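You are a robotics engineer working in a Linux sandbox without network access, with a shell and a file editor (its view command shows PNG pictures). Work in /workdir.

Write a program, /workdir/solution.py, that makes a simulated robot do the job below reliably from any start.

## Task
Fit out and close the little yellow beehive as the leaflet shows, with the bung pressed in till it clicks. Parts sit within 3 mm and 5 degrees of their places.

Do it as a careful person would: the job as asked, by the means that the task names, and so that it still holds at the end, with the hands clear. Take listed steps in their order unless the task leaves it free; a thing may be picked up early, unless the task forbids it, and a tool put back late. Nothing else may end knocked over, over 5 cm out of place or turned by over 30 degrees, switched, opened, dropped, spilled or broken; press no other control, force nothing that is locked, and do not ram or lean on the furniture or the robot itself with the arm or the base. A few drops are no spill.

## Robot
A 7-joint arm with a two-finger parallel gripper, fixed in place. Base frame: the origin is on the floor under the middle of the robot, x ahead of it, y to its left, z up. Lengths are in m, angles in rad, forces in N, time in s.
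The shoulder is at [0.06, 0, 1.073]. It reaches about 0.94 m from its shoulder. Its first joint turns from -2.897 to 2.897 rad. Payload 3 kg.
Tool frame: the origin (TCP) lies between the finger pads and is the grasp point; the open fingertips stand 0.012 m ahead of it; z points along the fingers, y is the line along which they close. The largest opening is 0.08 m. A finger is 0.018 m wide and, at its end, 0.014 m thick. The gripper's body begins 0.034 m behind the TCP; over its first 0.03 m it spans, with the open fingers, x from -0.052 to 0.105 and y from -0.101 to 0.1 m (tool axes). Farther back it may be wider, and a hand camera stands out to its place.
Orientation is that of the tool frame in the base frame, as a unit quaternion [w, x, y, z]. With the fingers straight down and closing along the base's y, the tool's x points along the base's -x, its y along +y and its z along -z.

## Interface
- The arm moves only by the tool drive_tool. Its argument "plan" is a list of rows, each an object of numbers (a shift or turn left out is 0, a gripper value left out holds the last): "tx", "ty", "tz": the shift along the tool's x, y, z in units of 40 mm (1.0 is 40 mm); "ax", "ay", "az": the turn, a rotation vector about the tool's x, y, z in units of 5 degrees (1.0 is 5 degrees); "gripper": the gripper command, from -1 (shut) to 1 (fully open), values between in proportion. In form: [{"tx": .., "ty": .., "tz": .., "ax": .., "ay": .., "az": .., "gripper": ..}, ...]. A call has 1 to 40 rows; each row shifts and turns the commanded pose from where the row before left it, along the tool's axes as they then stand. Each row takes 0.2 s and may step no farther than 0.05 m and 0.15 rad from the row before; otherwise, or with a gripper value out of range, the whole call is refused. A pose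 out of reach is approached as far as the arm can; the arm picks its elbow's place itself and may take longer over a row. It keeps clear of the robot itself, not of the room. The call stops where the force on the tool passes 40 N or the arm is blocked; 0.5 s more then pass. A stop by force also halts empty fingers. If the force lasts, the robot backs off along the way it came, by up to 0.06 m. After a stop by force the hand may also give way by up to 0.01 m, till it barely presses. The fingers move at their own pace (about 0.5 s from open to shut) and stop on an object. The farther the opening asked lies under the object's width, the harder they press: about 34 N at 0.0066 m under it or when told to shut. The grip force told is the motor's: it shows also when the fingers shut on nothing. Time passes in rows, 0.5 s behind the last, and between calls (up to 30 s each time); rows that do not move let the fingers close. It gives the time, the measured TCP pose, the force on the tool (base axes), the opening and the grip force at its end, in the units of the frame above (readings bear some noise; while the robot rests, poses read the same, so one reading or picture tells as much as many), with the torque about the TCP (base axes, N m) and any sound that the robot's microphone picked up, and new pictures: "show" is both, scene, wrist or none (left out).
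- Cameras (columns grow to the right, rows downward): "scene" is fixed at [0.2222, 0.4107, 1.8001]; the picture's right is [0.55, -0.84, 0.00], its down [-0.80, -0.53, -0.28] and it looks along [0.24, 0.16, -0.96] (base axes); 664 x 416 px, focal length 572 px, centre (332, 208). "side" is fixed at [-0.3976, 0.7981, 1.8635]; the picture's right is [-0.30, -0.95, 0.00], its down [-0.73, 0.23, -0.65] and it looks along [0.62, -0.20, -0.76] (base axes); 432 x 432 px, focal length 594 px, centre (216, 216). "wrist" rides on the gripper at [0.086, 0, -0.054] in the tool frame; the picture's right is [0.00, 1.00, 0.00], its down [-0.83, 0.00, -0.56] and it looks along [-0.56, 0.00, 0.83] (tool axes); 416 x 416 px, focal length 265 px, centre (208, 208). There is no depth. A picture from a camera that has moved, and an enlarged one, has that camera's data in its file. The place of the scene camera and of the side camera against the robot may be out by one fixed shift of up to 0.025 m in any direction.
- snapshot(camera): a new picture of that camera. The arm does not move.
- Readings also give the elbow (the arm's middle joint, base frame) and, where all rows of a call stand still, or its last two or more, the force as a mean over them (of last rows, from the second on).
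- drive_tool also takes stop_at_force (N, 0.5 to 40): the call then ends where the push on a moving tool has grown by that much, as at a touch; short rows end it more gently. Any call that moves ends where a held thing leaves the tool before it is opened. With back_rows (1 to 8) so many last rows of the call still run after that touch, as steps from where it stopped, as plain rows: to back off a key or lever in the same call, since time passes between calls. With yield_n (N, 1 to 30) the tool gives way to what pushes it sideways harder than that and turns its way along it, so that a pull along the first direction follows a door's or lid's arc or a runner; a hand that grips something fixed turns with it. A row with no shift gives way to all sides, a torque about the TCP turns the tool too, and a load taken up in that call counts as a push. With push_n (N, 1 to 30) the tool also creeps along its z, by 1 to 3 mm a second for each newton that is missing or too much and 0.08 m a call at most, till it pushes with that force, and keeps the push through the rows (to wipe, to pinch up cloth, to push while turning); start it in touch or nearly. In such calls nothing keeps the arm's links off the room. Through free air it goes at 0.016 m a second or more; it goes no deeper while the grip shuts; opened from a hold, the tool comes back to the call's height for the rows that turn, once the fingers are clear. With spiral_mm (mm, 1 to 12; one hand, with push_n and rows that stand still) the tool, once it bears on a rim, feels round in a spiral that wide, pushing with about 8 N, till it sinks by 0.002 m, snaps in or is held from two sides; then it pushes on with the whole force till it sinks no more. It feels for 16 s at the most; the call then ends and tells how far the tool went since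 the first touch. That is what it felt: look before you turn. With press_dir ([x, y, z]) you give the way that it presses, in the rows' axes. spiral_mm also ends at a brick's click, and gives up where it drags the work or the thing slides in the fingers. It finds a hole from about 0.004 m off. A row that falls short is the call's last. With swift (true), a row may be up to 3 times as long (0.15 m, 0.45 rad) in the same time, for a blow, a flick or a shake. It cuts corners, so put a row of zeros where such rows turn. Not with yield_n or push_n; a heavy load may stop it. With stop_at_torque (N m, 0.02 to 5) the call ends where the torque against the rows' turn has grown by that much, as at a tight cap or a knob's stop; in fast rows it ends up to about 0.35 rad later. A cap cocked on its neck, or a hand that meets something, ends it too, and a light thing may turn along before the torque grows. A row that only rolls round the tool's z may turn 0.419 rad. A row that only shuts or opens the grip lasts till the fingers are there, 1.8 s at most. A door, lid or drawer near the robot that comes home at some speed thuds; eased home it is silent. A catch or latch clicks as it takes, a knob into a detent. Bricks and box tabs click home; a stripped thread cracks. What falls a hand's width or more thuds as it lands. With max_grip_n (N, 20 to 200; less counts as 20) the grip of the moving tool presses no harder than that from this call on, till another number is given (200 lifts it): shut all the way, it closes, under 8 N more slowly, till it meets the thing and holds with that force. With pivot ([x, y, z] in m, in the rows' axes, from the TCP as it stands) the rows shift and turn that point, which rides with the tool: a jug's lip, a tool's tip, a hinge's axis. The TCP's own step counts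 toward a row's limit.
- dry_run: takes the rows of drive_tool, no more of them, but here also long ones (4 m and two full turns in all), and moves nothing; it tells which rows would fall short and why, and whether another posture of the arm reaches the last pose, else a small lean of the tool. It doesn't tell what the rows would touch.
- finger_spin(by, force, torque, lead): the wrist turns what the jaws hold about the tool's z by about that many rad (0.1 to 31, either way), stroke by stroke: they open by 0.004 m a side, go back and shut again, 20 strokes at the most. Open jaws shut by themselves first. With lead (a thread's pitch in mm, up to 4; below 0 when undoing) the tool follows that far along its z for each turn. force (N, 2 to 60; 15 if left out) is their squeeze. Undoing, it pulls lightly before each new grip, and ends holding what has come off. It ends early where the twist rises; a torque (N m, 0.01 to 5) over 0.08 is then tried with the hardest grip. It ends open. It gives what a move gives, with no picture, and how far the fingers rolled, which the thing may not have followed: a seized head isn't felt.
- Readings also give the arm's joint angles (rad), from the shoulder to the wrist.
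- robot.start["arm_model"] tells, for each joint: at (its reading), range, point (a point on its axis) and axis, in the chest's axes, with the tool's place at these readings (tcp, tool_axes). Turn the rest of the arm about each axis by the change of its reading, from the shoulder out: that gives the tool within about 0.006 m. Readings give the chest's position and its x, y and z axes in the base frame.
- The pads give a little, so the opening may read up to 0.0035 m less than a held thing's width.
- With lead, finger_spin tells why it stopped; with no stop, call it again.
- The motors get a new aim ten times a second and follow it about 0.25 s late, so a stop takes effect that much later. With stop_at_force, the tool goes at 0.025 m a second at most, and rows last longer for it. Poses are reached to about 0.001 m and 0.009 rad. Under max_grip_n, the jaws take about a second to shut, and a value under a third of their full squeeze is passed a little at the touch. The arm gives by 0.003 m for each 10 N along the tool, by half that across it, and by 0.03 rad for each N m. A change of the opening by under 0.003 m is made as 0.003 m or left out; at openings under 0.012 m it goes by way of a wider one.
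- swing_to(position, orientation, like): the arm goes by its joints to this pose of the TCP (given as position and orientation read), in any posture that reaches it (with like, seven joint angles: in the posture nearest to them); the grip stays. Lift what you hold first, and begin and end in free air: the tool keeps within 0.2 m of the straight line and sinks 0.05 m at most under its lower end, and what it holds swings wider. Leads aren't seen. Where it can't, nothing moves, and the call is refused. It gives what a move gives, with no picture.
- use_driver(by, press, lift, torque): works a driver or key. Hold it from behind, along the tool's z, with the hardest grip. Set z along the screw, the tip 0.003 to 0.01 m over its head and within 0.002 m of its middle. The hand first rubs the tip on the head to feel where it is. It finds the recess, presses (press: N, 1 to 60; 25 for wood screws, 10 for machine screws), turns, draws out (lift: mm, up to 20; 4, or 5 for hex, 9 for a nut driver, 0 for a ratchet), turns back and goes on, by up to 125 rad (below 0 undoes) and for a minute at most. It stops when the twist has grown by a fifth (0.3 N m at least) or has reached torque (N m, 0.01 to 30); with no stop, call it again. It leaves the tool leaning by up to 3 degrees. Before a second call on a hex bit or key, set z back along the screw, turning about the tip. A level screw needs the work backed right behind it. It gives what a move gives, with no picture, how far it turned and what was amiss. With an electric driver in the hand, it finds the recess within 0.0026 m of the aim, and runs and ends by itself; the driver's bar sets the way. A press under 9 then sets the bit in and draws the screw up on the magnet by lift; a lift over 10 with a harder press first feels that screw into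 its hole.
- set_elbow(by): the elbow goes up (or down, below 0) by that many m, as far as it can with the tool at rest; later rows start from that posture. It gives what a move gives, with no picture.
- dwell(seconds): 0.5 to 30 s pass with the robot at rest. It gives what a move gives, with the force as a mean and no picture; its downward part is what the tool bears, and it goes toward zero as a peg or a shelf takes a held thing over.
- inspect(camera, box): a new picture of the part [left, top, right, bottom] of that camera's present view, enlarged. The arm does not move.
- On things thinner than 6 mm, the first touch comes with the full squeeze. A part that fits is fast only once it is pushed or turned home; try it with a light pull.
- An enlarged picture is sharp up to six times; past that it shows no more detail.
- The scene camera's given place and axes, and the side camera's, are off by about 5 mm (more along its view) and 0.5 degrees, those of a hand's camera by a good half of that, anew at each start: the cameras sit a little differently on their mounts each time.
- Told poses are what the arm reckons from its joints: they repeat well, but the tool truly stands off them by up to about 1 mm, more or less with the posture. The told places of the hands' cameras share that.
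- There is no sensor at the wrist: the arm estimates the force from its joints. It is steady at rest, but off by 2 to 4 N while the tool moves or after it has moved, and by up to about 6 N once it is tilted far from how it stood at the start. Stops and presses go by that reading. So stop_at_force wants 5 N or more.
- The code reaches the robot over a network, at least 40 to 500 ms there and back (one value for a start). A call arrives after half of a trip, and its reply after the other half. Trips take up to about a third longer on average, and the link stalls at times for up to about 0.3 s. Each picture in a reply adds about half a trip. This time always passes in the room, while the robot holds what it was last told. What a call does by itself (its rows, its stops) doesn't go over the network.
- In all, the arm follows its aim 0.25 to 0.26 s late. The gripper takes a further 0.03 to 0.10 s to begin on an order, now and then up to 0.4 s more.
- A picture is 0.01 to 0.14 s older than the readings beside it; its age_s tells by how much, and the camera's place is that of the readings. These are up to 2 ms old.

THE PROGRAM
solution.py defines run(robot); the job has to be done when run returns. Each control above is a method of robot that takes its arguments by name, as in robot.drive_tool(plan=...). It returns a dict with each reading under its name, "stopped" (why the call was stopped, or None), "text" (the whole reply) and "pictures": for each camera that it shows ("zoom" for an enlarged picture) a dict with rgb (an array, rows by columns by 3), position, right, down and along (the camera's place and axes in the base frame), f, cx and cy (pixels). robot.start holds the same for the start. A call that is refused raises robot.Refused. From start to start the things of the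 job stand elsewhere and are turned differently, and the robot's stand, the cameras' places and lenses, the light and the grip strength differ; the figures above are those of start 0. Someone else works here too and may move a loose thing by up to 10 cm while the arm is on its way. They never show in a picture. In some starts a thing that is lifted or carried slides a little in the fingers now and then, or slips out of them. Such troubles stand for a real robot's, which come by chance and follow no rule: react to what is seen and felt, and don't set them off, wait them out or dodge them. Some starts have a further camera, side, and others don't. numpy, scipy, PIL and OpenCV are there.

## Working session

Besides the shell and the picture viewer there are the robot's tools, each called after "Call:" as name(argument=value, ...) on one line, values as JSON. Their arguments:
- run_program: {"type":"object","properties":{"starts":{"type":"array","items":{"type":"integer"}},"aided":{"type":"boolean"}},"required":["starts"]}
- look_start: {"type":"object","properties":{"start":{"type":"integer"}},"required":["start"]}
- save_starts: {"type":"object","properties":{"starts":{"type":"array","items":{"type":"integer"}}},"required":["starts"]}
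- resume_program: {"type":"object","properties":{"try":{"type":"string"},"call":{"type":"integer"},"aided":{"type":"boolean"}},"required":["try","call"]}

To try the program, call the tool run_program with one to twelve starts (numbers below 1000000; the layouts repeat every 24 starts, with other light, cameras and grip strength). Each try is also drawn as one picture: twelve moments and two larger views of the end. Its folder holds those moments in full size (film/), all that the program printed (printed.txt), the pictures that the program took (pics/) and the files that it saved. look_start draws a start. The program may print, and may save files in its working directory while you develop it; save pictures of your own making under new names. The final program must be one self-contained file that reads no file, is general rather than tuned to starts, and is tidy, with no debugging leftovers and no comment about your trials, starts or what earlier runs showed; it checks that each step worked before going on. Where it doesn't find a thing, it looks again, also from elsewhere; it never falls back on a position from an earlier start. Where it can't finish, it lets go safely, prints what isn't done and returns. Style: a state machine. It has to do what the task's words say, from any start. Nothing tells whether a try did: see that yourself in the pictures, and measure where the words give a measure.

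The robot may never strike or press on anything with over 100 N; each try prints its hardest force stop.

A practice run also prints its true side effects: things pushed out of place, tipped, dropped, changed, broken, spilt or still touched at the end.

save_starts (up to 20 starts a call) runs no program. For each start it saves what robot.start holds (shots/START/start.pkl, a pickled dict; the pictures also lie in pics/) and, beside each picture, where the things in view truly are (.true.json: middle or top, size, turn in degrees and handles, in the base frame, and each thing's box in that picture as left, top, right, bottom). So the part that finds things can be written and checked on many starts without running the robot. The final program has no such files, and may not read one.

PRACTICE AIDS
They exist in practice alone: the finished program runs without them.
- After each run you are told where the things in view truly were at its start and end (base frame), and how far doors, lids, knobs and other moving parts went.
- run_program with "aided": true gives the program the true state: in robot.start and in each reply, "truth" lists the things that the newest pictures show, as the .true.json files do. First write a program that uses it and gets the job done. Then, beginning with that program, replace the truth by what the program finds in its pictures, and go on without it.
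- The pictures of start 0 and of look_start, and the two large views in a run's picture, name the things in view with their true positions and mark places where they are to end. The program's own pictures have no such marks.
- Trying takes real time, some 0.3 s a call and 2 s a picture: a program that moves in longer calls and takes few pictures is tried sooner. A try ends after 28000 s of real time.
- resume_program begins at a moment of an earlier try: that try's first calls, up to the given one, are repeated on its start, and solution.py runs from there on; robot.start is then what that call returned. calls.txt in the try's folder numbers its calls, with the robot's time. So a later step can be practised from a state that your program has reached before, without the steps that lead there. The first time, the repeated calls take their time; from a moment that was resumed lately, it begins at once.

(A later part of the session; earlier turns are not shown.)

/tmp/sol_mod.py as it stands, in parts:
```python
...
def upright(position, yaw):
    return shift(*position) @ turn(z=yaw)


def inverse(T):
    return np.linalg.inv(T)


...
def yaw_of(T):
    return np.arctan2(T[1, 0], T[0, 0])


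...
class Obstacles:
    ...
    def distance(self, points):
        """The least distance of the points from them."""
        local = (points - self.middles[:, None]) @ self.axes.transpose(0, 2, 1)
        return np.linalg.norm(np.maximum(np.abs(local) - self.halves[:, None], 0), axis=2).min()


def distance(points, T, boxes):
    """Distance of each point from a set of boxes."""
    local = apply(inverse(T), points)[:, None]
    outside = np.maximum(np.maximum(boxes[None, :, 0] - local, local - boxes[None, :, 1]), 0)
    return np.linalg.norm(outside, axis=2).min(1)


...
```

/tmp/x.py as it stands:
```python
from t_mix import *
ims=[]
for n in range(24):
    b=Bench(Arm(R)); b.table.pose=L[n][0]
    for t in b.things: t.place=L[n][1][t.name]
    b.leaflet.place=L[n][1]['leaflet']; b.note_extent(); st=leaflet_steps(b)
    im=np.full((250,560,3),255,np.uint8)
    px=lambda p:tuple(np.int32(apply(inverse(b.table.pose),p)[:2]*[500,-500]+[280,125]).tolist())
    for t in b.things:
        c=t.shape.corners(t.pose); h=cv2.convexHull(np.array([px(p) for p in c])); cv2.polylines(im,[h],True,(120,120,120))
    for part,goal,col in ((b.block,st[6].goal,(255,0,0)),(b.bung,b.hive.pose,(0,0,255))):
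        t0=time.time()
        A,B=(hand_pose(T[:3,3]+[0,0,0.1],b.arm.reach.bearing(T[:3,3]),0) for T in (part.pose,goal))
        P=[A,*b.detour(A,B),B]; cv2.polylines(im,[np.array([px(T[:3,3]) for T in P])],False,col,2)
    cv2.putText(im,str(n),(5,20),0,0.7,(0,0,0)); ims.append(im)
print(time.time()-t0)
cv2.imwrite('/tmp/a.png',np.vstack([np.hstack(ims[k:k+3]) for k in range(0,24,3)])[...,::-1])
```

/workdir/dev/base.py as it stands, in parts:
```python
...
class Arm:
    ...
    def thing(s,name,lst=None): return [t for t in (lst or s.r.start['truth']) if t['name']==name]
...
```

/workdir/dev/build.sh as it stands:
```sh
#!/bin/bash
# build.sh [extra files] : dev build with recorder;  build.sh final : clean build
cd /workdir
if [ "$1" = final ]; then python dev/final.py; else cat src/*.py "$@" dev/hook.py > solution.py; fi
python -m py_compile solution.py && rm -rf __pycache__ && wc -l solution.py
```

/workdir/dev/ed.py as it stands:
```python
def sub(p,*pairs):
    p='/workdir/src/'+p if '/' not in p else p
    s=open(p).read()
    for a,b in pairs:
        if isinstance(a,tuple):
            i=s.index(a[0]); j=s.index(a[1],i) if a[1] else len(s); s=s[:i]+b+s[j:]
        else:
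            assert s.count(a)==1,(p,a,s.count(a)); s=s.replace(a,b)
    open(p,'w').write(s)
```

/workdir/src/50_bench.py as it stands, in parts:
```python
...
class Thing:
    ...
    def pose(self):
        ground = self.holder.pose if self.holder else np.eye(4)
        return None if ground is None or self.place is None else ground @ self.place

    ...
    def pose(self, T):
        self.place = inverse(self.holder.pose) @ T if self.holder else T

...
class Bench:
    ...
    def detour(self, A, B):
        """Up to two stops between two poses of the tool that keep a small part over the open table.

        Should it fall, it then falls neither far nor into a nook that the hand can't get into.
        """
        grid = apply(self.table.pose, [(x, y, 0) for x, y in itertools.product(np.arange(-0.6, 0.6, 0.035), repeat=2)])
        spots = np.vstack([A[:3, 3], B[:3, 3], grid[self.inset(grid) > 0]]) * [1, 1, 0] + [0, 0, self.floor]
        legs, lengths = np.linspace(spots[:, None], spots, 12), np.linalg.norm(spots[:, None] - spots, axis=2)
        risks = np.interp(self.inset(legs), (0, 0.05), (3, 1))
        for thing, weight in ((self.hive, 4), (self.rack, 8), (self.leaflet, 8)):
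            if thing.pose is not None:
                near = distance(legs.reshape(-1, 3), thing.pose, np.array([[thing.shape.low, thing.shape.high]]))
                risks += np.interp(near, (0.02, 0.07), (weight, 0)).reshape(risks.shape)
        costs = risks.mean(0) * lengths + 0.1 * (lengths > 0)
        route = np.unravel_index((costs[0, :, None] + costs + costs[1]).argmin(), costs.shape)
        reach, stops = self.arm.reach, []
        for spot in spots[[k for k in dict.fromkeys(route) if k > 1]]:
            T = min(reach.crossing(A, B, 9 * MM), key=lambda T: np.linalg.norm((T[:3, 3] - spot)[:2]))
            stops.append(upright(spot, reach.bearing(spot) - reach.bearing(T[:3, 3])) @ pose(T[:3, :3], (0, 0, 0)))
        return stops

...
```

```bash
cd /workdir && sed -n 1,330p src/70_machine.py
```

```text
# ----------------------------------------------------------------------------
# The state machine
# ----------------------------------------------------------------------------

class State(Enum):
    """Each state's value names the method that runs it and returns the next state."""
    FIND_HIVE = "find_hive"
    CALIBRATE = "calibrate"
    SURVEY = "survey"
    GLANCE = "glance"
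    CHOOSE = "choose"
    MAKE_ROOM = "make_room"
    LOCATE = "locate"
    GRASP = "grasp"
    CARRY = "carry"
    INSERT = "insert"
    RETRY = "retry"
    PRESS = "press"
    RELEASE = "release"
    CHECK = "check"
    SLIPPED = "slipped"
    SEARCH = "search"
    RECOVER = "recover"
    SWEEP = "sweep"
    BACK_OFF = "back_off"
    PUT_BACK = "put_back"
    GIVE_UP = "give_up"
    FINISH = "finish"
    END = None


TABLE_HEIGHTS = np.arange(0.6, 0.91, 0.05)
BEARINGS = np.array([0, -35, 35, -70, 70]) * DEG      # bearings, from the first one, from which to look for the hive
OVERVIEWS = [(0, 0), (0.28, 0), (-0.29, 0), (0.36, 0.14), (0.36, -0.14), (-0.36, 0.14), (-0.36, -0.14), (0, -0.16)]
IN_HOLDER = MM_DEG * [0.7, 0.7, 0.3, 0.2, 1, 0.4]
ON_SEAT = MM_DEG * [1.5, 1.5, 0.3, 0.3, 0.5, 1.5]
OFF_SEAT = MM_DEG * [2, 2, 2, 2, 2, 2]
SWAYS = (0, 3, -3)  # mm across the hive, for one try after another to get a part's foot past the rim
MOST_TRIES = 7      # to seat a part, before it is put back and taken anew
MOST_VISITS = 24    # to one state during one of the leaflet's steps


class Job:
    def __init__(self, robot):
        self.robot = robot
        self.arm = Arm(robot)
        self.home = self.arm.aim
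        self.bench = Bench(self.arm)
        self.todo = leaflet_steps(self.bench)
        self.planner = Planner(self.bench, self.todo)
        self.plan = None
        self.glances = []           # (tool pose, view) from before the part was taken
        self.former = None          # the part's pose in those views
        self.origin = None          # the step that would put it back where it was taken
        self.held = None            # its pose in the tool's frame
        self.tracked = False        # whether the last pictures of it bore that out
        self.last_seen = None       # its pose when it left the fingers
        self.misses = []            # the places (mm from its seat) where it has been held up since it was taken
        self.went_home = False      # whether it has been felt to go home since then or, the bung, heard to click
        self.reworks = 0            # how often a step has been gone over again because the next one kept failing
        self.halted = None          # the state in which a move was last blocked
        self.visits = Counter()     # how often each state has run for the present step

    def run(self):
        state = State.FIND_HIVE
        while state is not State.END:
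            self.visits[state] += 1
            if self.visits[state] > MOST_VISITS:
                state = State.END if state is State.GIVE_UP else State.GIVE_UP
                continue
            dbg('==', state.name, self.todo[0].part.name if self.todo else '')
            try:
                state = getattr(self, state.value)()
            except Slipped:
                dbg('SLIPPED', np.round(offset(self.arm.tool @ self.held, self.bench.hive.pose)[:3] / MM))
                self.let_go()
                state = State.SLIPPED
            except (Blocked, self.robot.Refused):
                dbg('BLOCKED')
                self.halted = self.halted if state is State.BACK_OFF else state
                state = State.BACK_OFF
            except Exception as error:      # whatever else goes wrong, a held part has to be set down
                print(f"Stopped in {state.name}: {error!r}")
                state = State.END if state in (State.GIVE_UP, State.FINISH) else State.GIVE_UP

    @property
    def part(self):
        return self.todo[0].part

    # Getting to know the bench

    def find_hive(self):
        """Find the hive roughly in a wide view, then exactly from close by. Each new try is made from elsewhere."""
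        arm, bench, tries = self.arm, self.bench, self.visits[State.FIND_HIVE] - 1
        if tries:
            bearing = arm.reach.bearing(self.home[:3, 3]) + BEARINGS[tries % len(BEARINGS)]
            lookout = hand_pose(apply(upright(arm.reach.shoulder, bearing), (0.42, 0, 0.16)), bearing, 45 * DEG)
            arm.rise(lookout[2, 3] - arm.aim[2, 3])
            arm.cross(lookout)
        rough, backing = max((spot_hive(view, TABLE_HEIGHTS, arm.reach.shoulder, 0.95)
                              for view in [arm.scene()] + ([arm.look()] if tries else [])), key=second)
        dbg('scene hive', backing)
        if backing > 0.4:
            top = apply(rough, (0, 0, HIVE.high[2]))
            arm.rise(rough[2, 3] + 0.36 - arm.aim[2, 3])
            arm.cross(arm.view_pose(top, arm.reach.bearing(top) + np.pi, 0, 0.31))
            T, backing = spot_hive(arm.look(), rough[2, 3] + np.arange(-0.04, 0.041, 0.02), top, 0.12)
            dbg('wrist hive', backing)
            if backing > 0.75:
                bench.table.pose, bench.hive.place = T, np.eye(4)
                return State.CALIBRATE
        return State.FIND_HIVE

    def calibrate(self):
        """See the hive from four sides: that gives the table's height and the hand camera's true seat."""
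        arm, bench = self.arm, self.bench
        T, sightings = bench.hive.pose, []
        top = apply(T, (0, 0, HIVE.high[2]))
        for swing, tilt in np.array([(80, 0), (180, -10), (270, 10), (0, 35)]) * DEG:
            arm.cross(arm.view_pose(top, arm.reach.bearing(top) + swing, tilt, 0.29))
            view = arm.look(HIVE.corners(T, 12 * MM))
            seen, backing = track(HIVE, T, [view], spans_for(HIVE, (16, 16, 9, 0, 0, 1)), ANYWHERE)
            dbg('calib', backing)
            if backing < 0.7:
                return State.FIND_HIVE
            sightings.append((view, fit(HIVE, seen, [view], ANYWHERE, 1.5 * MM)))
        T, arm.mount = calibrate(sightings)
        dbg('mount', np.round(offset(arm.mount, np.eye(4)) / MM_DEG, 2), 'hive', T[:3, 3], yaw_of(T) / DEG)
        bench.table.pose = upright(T[:3, 3], yaw_of(T))
        return State.SURVEY

    def overview(self, point):
        """A wide view of the table round a point, from above all that stands there."""
        arm = self.arm
        bearing = arm.reach.bearing(point)
        tool = arm.view_pose(apply(upright(point, bearing), (0.04, 0, 0)), bearing, 22 * DEG, 0.46)
        arm.rise(tool[2, 3] - arm.aim[2, 3])
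        arm.cross(tool)
        return arm.look()

    def survey(self):
        bench, views = self.bench, []
        for count, (x, y) in enumerate(OVERVIEWS, 1):
            views.append(self.overview(apply(bench.table.pose, (x, y, 0))))
            if count < 3:
                continue
            if bench.leaflet.pose is None:
                T = spot_leaflet(views, bench.table.pose)
                bench.leaflet.place = None if T is None else inverse(bench.table.pose) @ T
            for thing in bench.loose:
                if thing.pose is None:
                    bench.find(thing, views if count == 3 else views[-1:], bench.table.pose[:3, 3], 0.6)
            if all(thing.pose is not None for thing in bench.things):
                break
        bench.note_extent()
        for thing in bench.things: dbg('  at', thing.name, None if thing.pose is None else (np.round(thing.pose[:3, 3], 4), round(yaw_of(thing.pose) / DEG, 1)))
        return State.GLANCE

    def glance(self):
        """Look over both ends of the next part's way, for what has moved and for comparing should it get lost."""
        arm, bench, part = self.arm, self.bench, self.part
        if part.pose is None:
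            return State.SWEEP
        way = (part.pose - bench.hive.pose)[:3, 3] * [1, 1, 0]
        way = way if np.linalg.norm(way) > 0.2 else 0.2 * unit(way + 0.01 * bench.hive.pose[:3, 0])
        arm.open(WIDE_OPEN)
        self.glances = []
        for point in bench.hive.pose[:3, 3] + np.outer((0, 1), way):
            view = self.overview(point)
            bench.review(view, point)
            self.glances.append((arm.aim, view))
        self.former = part.pose
        dbg('STATE', [(t.name, t.holder and t.holder.name, None if t.pose is None else np.round(t.pose[:3], 5).tolist()) for t in [bench.table, *bench.things]])
        return State.CHECK if self.todo[0].again and not self.visits[State.CHECK] else State.CHOOSE

    # Taking a part

    def choose(self):
        step = self.todo[0]
        self.plan = self.planner.plan(step)
        if self.plan: dbg('plan', self.plan.cost, np.round(self.plan.grip.tool[:3, 3] / MM, 1), 'tilt', round(np.arcsin(self.entry()[2, 0]) / DEG), 'entry', np.round(offset(self.plan.grip.entry, self.plan.grip.tool) / MM_DEG), 'drop', self.plan.drop, *(['STAGING', np.round(offset(self.plan.step.goal, self.bench.hive.pose) / MM_DEG), 'lean', lean_of(self.plan.step.goal @ self.plan.place) / DEG] if self.plan.step is not step else []))
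        return State.LOCATE if self.plan else State.MAKE_ROOM

    def make_room(self):
        """The fingers can't get at the part: push it out into the open, or else shift a neighbour first."""
        arm, step = self.arm, self.todo[0]
        shove = self.part.holder not in self.bench.holders and self.planner.shove(self.part)
        if shove:
            begin, end, pushed = shove
            dbg('SHOVE!', np.round(offset(begin, self.bench.hive.pose) / MM_DEG), np.round((end - begin)[:3, 3] / MM))
            arm.open(0)
            self.bench.travel(arm.reach.drawn_in(raised(backed(begin, 0.03), 0.03), 0))
            if arm.feel(backed(begin, 0.03), 5 * MM) and arm.settle(begin):
                arm.feel(end, 3 * MM, 9)
                arm.feel(between(arm.aim, begin, 0.1))
                self.part.pose = pushed
            arm.rise(LIFT, 0.012)
            return State.SEARCH
        aside = not step.aside and self.planner.clearing(step)
        if not aside:
            return State.GIVE_UP
        dbg('CLEARING!', aside.part.name, np.round(offset(aside.goal, aside.part.pose) / MM_DEG))
        if aside.part in self.bench.holders and strayed(aside.part.shape, aside.goal, aside.part.pose) > 0.038:
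            self.todo.insert(1, self.planner.set_down(aside.part, aside.part.pose))
        self.todo.insert(0, aside)
        self.origin = self.last_seen = None
        return State.GLANCE

    def entry(self):
        """The tool's pose for closing on the part."""
        return self.part.pose @ self.plan.pick @ self.plan.grip.entry

    def over_part(self, by):
        """The same with the fingertips drawn back to this far over the part."""
        entry = self.entry()
        top = self.part.shape.corners(self.part.pose)[:, 2].max()
        return self.arm.reach.drawn_in(backed(entry, min(top - lowest(entry, fingers(0)), 0.04) + by), 0)

    def sight_part(self):
        """Look at the part, and first at its holder if it has one; False if it isn't where it was."""
        bench, part = self.bench, self.part
        whole = part.holder if part.holder in bench.holders else part
        view = self.arm.look(whole.shape.corners(whole.pose, 12 * MM))
        if whole is part:
            return bench.follow(part, view, (10, 10, 0, 0, 0, 10))
        return (bench.follow(whole, view)
                and bench.follow(part, view, (2, 0, 0, 0, 4, 0), IN_HOLDER, part.pose @ shift(z=8 * MM), step=MM))

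    def locate(self):
        arm, bench, part = self.arm, self.bench, self.part
        was, over = part.pose, self.over_part(0.05)
        bench.travel(arm.reach.drawn_in(raised(over, max(bench.floor + 0.17 - over[2, 3], 0))))
        if arm.reach.room(self.entry(), bench.obstacles())[1] < 0.1:
            arm.level_elbow()
        if bench.review(arm.look(), was[:3, 3]):
            return State.GLANCE
        arm.open(self.plan.grip.wide)
        if not self.sight_part():
            return State.SEARCH
        return State.GRASP if strayed(part.shape, was, part.pose) < 7 * MM else State.CHOOSE

    def grasp(self):
        arm, bench, plan, part = self.arm, self.bench, self.plan, self.part
        if not arm.feel(self.over_part(12 * MM), 5 * MM, 10):
            self.planner.setbacks.append(self.entry())
            return State.SEARCH
        if not self.sight_part():
            return State.SEARCH
        arm.move(self.over_part(12 * MM))
        arm.settle(self.entry())
        dbg('at grasp', np.round(offset(arm.tool, self.entry()) / MM_DEG, 2), arm.force)
        if arm.tool[2, 3] > self.entry()[2, 3] + 2 * MM:
            return self.missed_grasp()
        arm.shut()
        dbg('shut', arm.width / MM, np.round(offset(arm.tool, self.entry()) / MM_DEG, 2), arm.force)
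        if not plan.grip.holds(arm.width):
            arm.open(plan.grip.wide)
            return self.missed_grasp()
        self.held, arm.load, self.misses = inverse(plan.grip.tool), arm.width, []
        self.went_home = False
        self.origin = replace(plan.step, base=part.holder, seat=part.place, halts=plan.step.halts[:1], over=None)
        bench.lodge(part, None, None)
        arm.rise(20 * MM, 5 * MM)
        return State.CARRY

    def missed_grasp(self):
        self.planner.setbacks.append(self.entry())
        self.arm.move(self.over_part(12 * MM), 5 * MM)
        return State.CHOOSE if self.visits[State.GRASP] % 3 else State.RECOVER

    # Seating it

    def over_seat(self, place):
        """The tool's pose that has the held part at this place (mm) from its seat."""
        step = self.plan.step
        return shift(*step.base.pose[:3, :3] @ place * MM) @ step.goal @ self.plan.place @ inverse(self.held)

    def from_seat(self):
        """Where (mm) the held part is, seen from its seat."""
        step = self.plan.step
        return (self.arm.tool @ self.held - step.goal @ self.plan.place)[:3, 3] @ step.base.pose[:3, :3] / MM

    def height(self):
        return self.from_seat()[2]

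    def carry(self):
        """Take the part to its first halt; a frame goes along the middle of the frame holder and of the hive."""
        arm, bench, step = self.arm, self.bench, self.plan.step
        there, stops = raised(self.over_seat(step.halts[0]), 8 * MM), []
        if (np.linalg.norm(self.from_seat()[:2]) < 8 and self.height() < step.halts[0][2]
                and angle_between(there, arm.aim) < 8 * DEG):
            return State.INSERT
        if self.part.shape is FRAME and {self.origin.base, step.base} == {bench.rack, bench.hive}:
            for holder, tool, other in ((self.origin.base, arm.aim, there), (step.base, there, arm.aim)):
                here, far = (offset(T, holder.pose)[0] for T in (tool, other))
                stops.append(shift(*holder.pose[:3, 0] * (np.sign(far) * holder.shape.high[0] - here)) @ tool)
        elif self.part.shape in (BLOCK, BUNG):
            stops = bench.detour(arm.aim, there)
        bench.travel(*stops, there, load=(self.held, self.part.shape.hull))
        return State.INSERT

    def sight_held(self):
        """Measure how the part sits in the fingers; gives the wide one of the views taken for that."""
        arm, shape = self.arm, self.part.shape
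        corners = shape.corners(self.held, 5 * MM)
        near_end = apply(arm.tool, corners[corners[:, 0] > corners[:, 0].max() - 0.06])
        views = [arm.look()] + ([arm.look(near_end)] if shape.radius < 0.1 else [])
        T, backing = track_held(shape, arm.tool @ self.held, views, arm.tool, self.bench.around(exact=True))
        dbg('HELD1' if strayed(shape, T, arm.tool @ self.held) > 2 * MM else 'held', backing, np.round(offset(inverse(arm.tool) @ T @ self.plan.grip.tool, np.eye(4)) / MM_DEG, 1))
        if shape is ROOF:       # it shows little more than its rounded handle, which tells only of a clear slide
            slide = (T - arm.tool @ self.held)[2, 3]
            T = raised(arm.tool @ self.held, slide if abs(slide) > 3.5 * MM else 0)
        self.tracked = backing > 0.45
        if self.tracked:
            self.held = inverse(arm.tool) @ T
        return views[0]

    def sight_base(self, base, view, T):
        """Measure where a base stands, with the part at T. False if it isn't there, None if too little of it shows."""
        bench, hidden_by = self.bench, [(T, self.part.shape.hull)]
        if base is bench.table:
            return None
        seen = Outline(base.shape, base.pose, view, [*bench.around(base), *hidden_by]).share_seen
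        if seen < 0.4 and bench.adjust(base, view, hidden_by):
            return True
        for least, ranges in ((0.13, (8, 8, 0, 0, 0, 3)), (0.25, (16, 16, 0, 0, 0, 9))):
            if seen > least and bench.follow(base, view, ranges, BENEATH, hidden_by=hidden_by):
                return True
```

```bash
cd /workdir && sed -n 331,600p src/70_machine.py
```

```text
        return None if seen < 0.4 else False

    def line_up(self, halt):
        """Bring the part to this place before its seat, looking at both; False if that fails."""
        for _ in range(3):
            before = self.over_seat(halt)
            free = self.arm.feel(before, 4 * MM)
            view = self.sight_held()
            if self.sight_base(self.plan.step.base, view, self.arm.tool @ self.held) is False:
                return False
            if np.abs(offset(self.over_seat(halt), before) / MM_DEG).max() < 2.5:
                break
            self.arm.rise(self.over_seat(halt)[2, 3] - self.arm.aim[2, 3], 5 * MM)
        return free

    def lower(self, nudge):
        """Feel the part down onto its seat, or as far as the fingers can go; False if it hasn't got there."""
        arm, plan, step = self.arm, self.plan, self.plan.step
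        sag = (arm.tool @ inverse(plan.grip.tool) - arm.tool @ self.held)[2, 3]
        last = (plan.drop - sag) / MM if plan.drop else -12
        free = arm.feel(self.over_seat((*step.halts[-1][:2], max(step.mouths[0], last) + 6)), 3 * MM)
        free = free and all(arm.settle(self.over_seat((*nudge, max(mouth, last)))) for mouth in step.mouths)
        dbg('mouth', free, np.round(offset(arm.tool @ self.held, step.goal @ plan.place) / MM_DEG, 1))
        if free and last < step.mouths[-1]:
            free = arm.feel(raised(arm.aim, (last - self.height()) * MM))
        if not free and step.slack + 4 < self.height() < step.mouths[0] - 20:      # well in, and rubbing
            dbg('RUBBING!', self.height())
            free = arm.feel(raised(arm.aim, (last - self.height()) * MM), force=2 * TOUCH)
        dbg('down', free, np.round(offset(arm.tool @ self.held, step.goal @ plan.place) / MM_DEG, 1), arm.force)
        if plan.drop:
            return self.height() < last + 3
        if free or self.height() > step.slack:
            self.sight_held()
        return -8 < self.height() < step.slack

    def insert(self):
        """Try to seat the part. If the last try leaves it nearly home, it may be let go there and looked at."""
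        arm, step = self.arm, self.plan.step
        arm.heard = ""
        at_seat = [(x, y) for x, y, height in self.misses if height < step.mouths[0] + 20]
        sway = SWAYS[(len(self.misses) - len(at_seat)) % len(SWAYS)]
        halts = [halt for halt in step.halts if halt[2] < self.height() + 10] or step.halts[-1:]
        if all(self.line_up((x, y + sway, height)) for x, y, height in halts):
            if self.misses and not self.tracked and step is not self.origin:
                return State.PUT_BACK
            last_try = len(self.misses) == MOST_TRIES - 1 and not step.snug or step.base is self.bench.table
            self.went_home = self.lower(likeliest(at_seat))
            if self.went_home or last_try and -8 < self.height() < 24:
                return State.PRESS if self.part is self.bench.bung and step is self.todo[0] else State.RELEASE
        dbg('INSERT FAILED', self.height())
        return State.RETRY

    def retry(self):
        """Draw the part back for another try: straight out of its seat, then to the last halt that it has passed."""
        arm, step, height = self.arm, self.plan.step, self.height()
        self.misses.append(self.from_seat())
        x, y, halt = next((halt for halt in step.halts[::-1] if halt[2] > height), step.halts[0])
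        arm.rise((step.mouths[0] - 6 - height) * MM, 5 * MM)
        arm.feel(self.over_seat((x, y, max(step.mouths[0], height) + 6)), 3 * MM)
        arm.rise((halt - self.height()) * MM, 5 * MM)
        return State.INSERT if len(self.misses) < MOST_TRIES else State.PUT_BACK

    def press(self):
        """Press the bung harder, step by step, till it clicks; then ease off."""
        arm, idle, self.went_home = self.arm, self.arm.force, False
        for _ in range(9):
            arm.feel(raised(arm.aim, -3 * MM), MM, 15)
            dbg('pressed', self.height(), arm.force, arm.heard)
            self.went_home = "snap" in arm.heard
            if self.went_home or np.linalg.norm(arm.force - idle) > 30:
                break
        arm.rise(arm.tool[2, 3] - arm.aim[2, 3], 3 * MM)
        return State.RELEASE if self.went_home else State.RETRY

    def let_go(self):
        self.last_seen, self.held = self.arm.tool @ self.held @ inverse(self.plan.pick), None

    def release(self):
        arm, plan, step = self.arm, self.plan, self.plan.step
        arm.open(max(plan.grip.loose, arm.width + 3.5 * MM))
        self.let_go()
        self.bench.lodge(step.part, step.base, step.seat)
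        arm.rise(LIFT, 0.012)
        if step is self.todo[0]:
            return State.CHECK
        if lean_of(self.last_seen) > 7 * DEG:
            return State.RECOVER
        if step is self.origin and step.base is self.bench.table and self.todo[0].over and self.reworks < 2:
            self.reworks += 1
            return self.go_on_with([self.todo[0].over, *self.todo])
        return State.GLANCE if step is self.origin else State.CHOOSE

    def close_views(self, T, base):
        """Views of the part, at about T, from one side after another; the base shows how they fit together."""
        arm, bench, shape = self.arm, self.bench, self.part.shape
        points, measured = shape.corners(T, 25 * MM), False
        if base is not bench.table:
            points = np.vstack([points, base.shape.corners(base.pose)])
        for tool in bench.viewpoints(self.part, T, base)[:3]:
            bench.travel(tool)
            view, was = arm.look(points), base.pose
            found = self.sight_base(base, view, T)
            if measured and strayed(base.shape, was, base.pose) < 4 * MM:
                view.camera, base.pose = was @ inverse(base.pose) @ view.camera, was
            measured = measured or found
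            yield view

    def seated(self, T):
        """Whether the part is on its seat in this pose. After each try to set it right, a little less is asked."""
        step, shape = self.todo[0], self.part.shape
        x, y, z, *angles = offset(nearest_turn(shape.alike(T), step.goal), step.goal) / MM_DEG
        if step.aside:
            return np.hypot(x, y) < 10 and abs(z) < 6 and np.linalg.norm(angles) < 10
        if step.snug and not self.went_home:
            return False
        limit = max(step.tolerance, min(step.tolerance + 0.35 * (self.visits[State.CHECK] - 1), 2.7))
        level = np.hypot(*angles[:2]) < (1.5 if shape in (BOARD, ROOF) else 3.5)
        square = abs(angles[2]) < (0.55 * limit if shape is BOARD else 3.5) or shape is BUNG
        return np.hypot(x, y) < limit and abs(z) < 2.4 and level and square

    def go_on_with(self, steps):
        self.todo = steps
        self.glances, self.origin, self.last_seen, self.went_home = [], None, None, False
        self.visits.clear()
        return State.GLANCE if self.todo else State.FINISH

    def check(self):
        """Look at the part until the views together tell a pose on its seat from the best one off it."""
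        step, part, views, sure = self.todo[0], self.part, [], False
        on_seat = rival = None
        for view in self.close_views(step.goal, step.base):
            views.append(view)
            others = self.bench.around(part, True, apart=True)
            on_seat = track(part.shape, step.goal, views, spans_for(part.shape, (3, 3, 0, 0, 0, 2), MM), ON_SEAT,
                            others=others, hints=on_seat[:1] if on_seat else ())
            rival = track(part.shape, raised(step.goal, 5 * MM), views, spans_for(part.shape, (6, 4, 4, 5, 0, 2)),
                          OFF_SEAT, others=others, hints=rival[:1] if rival else ())
            dbg('CHECK', part.name, on_seat[1], np.round(offset(on_seat[0], step.goal) / MM_DEG, 1), 'rival', rival[1], np.round(offset(rival[0], step.goal) / MM_DEG, 1))
            T = (on_seat if on_seat[1] > rival[1] - 0.035 * len(views) else rival)[0]
            sure = support(part.shape, T, views, others, 1.2 * MM) > 0.95 - 0.15 * len(views)
            if sure and self.seated(T) and len(views) > bool(self.plan and self.plan.drop):
                part.pose = T
                return self.go_on_with(self.todo[1:])
        dbg('OFFSEAT!')
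        if sure and on_seat[1] > 0.75:
            part.pose = T
            return State.CHOOSE
        return State.RECOVER

    # Troubles

    def slipped(self):
        """A part that slips out just over the place where it came from has most likely dropped back."""
        self.arm.rise(0.06, 0.012)
        if strayed(self.part.shape, self.last_seen, self.origin.goal) < 0.03 and lean_of(self.origin.goal) < 5 * DEG:
            self.bench.lodge(self.part, self.origin.base, self.origin.seat)
            return State.CHOOSE
        return State.RECOVER

    def search(self):
        """Look for the part, or its holder, upright on the table round where it was last seen."""
        bench, part = self.bench, self.part
        thing = part.holder if part.holder in bench.holders else part
        was = thing.pose
        if thing.holder is bench.table and lean_of(was) < 5 * DEG:
            if bench.find(thing, [self.overview(was[:3, 3])], was[:3, 3], 0.3):
                if strayed(thing.shape, was, thing.pose) > 4 * MM or self.visits[State.SEARCH] % 2:
                    return State.GLANCE if self.origin is None else State.CHOOSE
        return State.RECOVER

    def recover(self):
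        """Find a part that has got away, in whatever posture, from what has changed since the glances."""
        arm, bench, step, part = self.arm, self.bench, self.todo[0], self.part
        believed = [] if part.pose is None else [part.pose]
        expected = believed + [T for T in (self.last_seen, step.goal, self.former) if T is not None]
        bench.lodge(part, None, None)
        traces = []
        for tool, before in self.glances:
            arm.rise(tool[2, 3] - arm.aim[2, 3])
            arm.cross(tool)
            arm.open(WIDE_OPEN)
            traces.append(Traces(before, arm.look(), bench.solids(exact=True), (self.former, part.shape.hull)))
        hunt = Hunt(part.shape, traces, bench, expected, self.visits[State.RECOVER])
        dbg('HUNT', part.name, [np.round(T[:3], 5).tolist() for T in expected])
        for hints in [believed] * len(believed) + [[]] * 3:
            guesses = hunt.guesses(hints)
            middle = apply(guesses[0], part.shape.middle)
            base = next((bench.topmost(thing) for thing in (bench.hive, bench.rack) if thing.pose is not None
                         and distance(middle[None], thing.pose, thing.shape.hull)[0] < 0.05), bench.table)
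            views = list(self.close_views(guesses[0], base))
            T, backing = hunt.settle(guesses, views) if views else (guesses[0], 0.0)
            dbg('FOUND!', backing, hunt.rate(T), np.round(offset(T, bench.hive.pose) / MM_DEG, 1), 'middle', apply(T, part.shape.middle), 'lean', lean_of(T) / DEG)
            if backing + 0.2 * max(hunt.rate(T) - 0.8, 0) > 0.6:
                return self.note_found(nearest_turn(part.shape.alike(T), self.former),
                                       bench.hive if base.root is bench.hive else bench.table)
            hunt.rule_out(middle)
        return State.SWEEP

    def note_found(self, T, base):
        step, part = self.todo[0], self.part
        if self.seated(T):
            self.bench.lodge(part, step.base, inverse(step.base.pose) @ T)
            return self.go_on_with(self.todo[1:])
        if self.origin and self.origin.base in self.bench.holders and strayed(part.shape, T, self.origin.goal) < 4 * MM:
            base, T = self.origin.base, self.origin.goal
        self.bench.lodge(part, base, inverse(base.pose) @ T)
        return State.CHOOSE

    def sweep(self):
        """Look all over the bench for the part, or its holder, standing upright."""
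        bench, part = self.bench, self.part
        thing = part.holder if part.holder in bench.holders else part
        if thing in bench.loose:
            bench.lodge(thing, bench.table, None)
            for x, y in OVERVIEWS:
                point = apply(bench.table.pose, (x, y, 0))
                if bench.find(thing, [self.overview(point)], point, 0.3):
                    return State.GLANCE
        return State.RECOVER if self.glances and self.visits[State.SWEEP] < 3 else State.GIVE_UP

    def back_off(self):
        """Get clear after a blocked move, and take up what was being done."""
        arm, bench = self.arm, self.bench
        arm.drive(divided(arm.aim, arm.reach.drawn_in(raised(arm.aim, 0.04), 0), 8 * MM, 0.1))
        arm.unwind()
        if bench.extent is None:
            return State.FIND_HIVE
        if self.held is not None:
            return State.CARRY if self.visits[State.BACK_OFF] % 2 else State.PUT_BACK
        if self.halted is State.RELEASE:
            return State.CHECK if self.plan.step is self.todo[0] else State.CHOOSE
        if self.halted in (State.LOCATE, State.GRASP):
            self.planner.setbacks.append(self.entry())
            return State.CHOOSE
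        return self.halted

    def put_back(self):
        """Return the part to where it came from, so as to have the hand and its camera free."""
        if self.plan.step is self.origin:
            return State.GIVE_UP
        self.planner.setbacks.append(self.origin.goal @ self.plan.pick @ self.plan.grip.entry)
        self.plan, self.misses = replace(self.plan, step=self.origin, place=self.plan.pick, drop=0.0), []
        return State.CARRY

    # Ending

    def give_up(self):
        arm = self.arm
        if self.held is not None:
            arm.feel(raised(arm.aim, self.bench.floor - arm.aim[2, 3]), 4 * MM)
            arm.open(self.plan.grip.loose)
            self.let_go()
        print("Not done:", ", ".join(dict.fromkeys(step.part.name for step in self.todo)))
        return State.FINISH

    def finish(self):
        if self.bench.table.pose is not None:
            self.arm.rise(self.bench.floor + 0.3 - self.arm.aim[2, 3])
        return State.END


def run(robot):
    Job(robot).run()
```

```bash
cd /workdir/dev && cat > /tmp/e.py <<'EOF'
from ed import sub
sub('50_bench.py',
("""        for thing, weight in ((self.hive, 4), (self.rack, 8), (self.leaflet, 8)):
            if thing.pose is not None:
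                near = distance(legs.reshape(-1, 3), thing.pose, np.array([[thing.shape.low, thing.shape.high]]))
""",
"""        for thing, weight in ((self.hive, 4), (self.rack, 8), (self.leaflet, 16)):
            if thing.pose is not None:
                level = upright(thing.pose[:3, 3], yaw_of(thing.pose))
                corners = thing.shape.corners(inverse(level) @ thing.pose)
                near = distance(legs.reshape(-1, 3), level, np.array([[corners.min(0), corners.max(0)]]))
"""))
sub('70_machine.py',
('''        """Take the part to its first halt; a frame goes along the middle of the frame holder and of the hive."""
''','''        """Take the part to its first halt, by a way from which it can be picked up again should it fall.

        A frame goes along the middle of the frame holder and of the hive, a small part round them.
        """
'''))
EOF
PYTHONPATH=.:$PYTHONPATH python /tmp/e.py && ./build.sh && PYTHONPATH=.:$PYTHONPATH python /tmp/x.py
```

```text
2496 solution.py
0.2281630039215088
```

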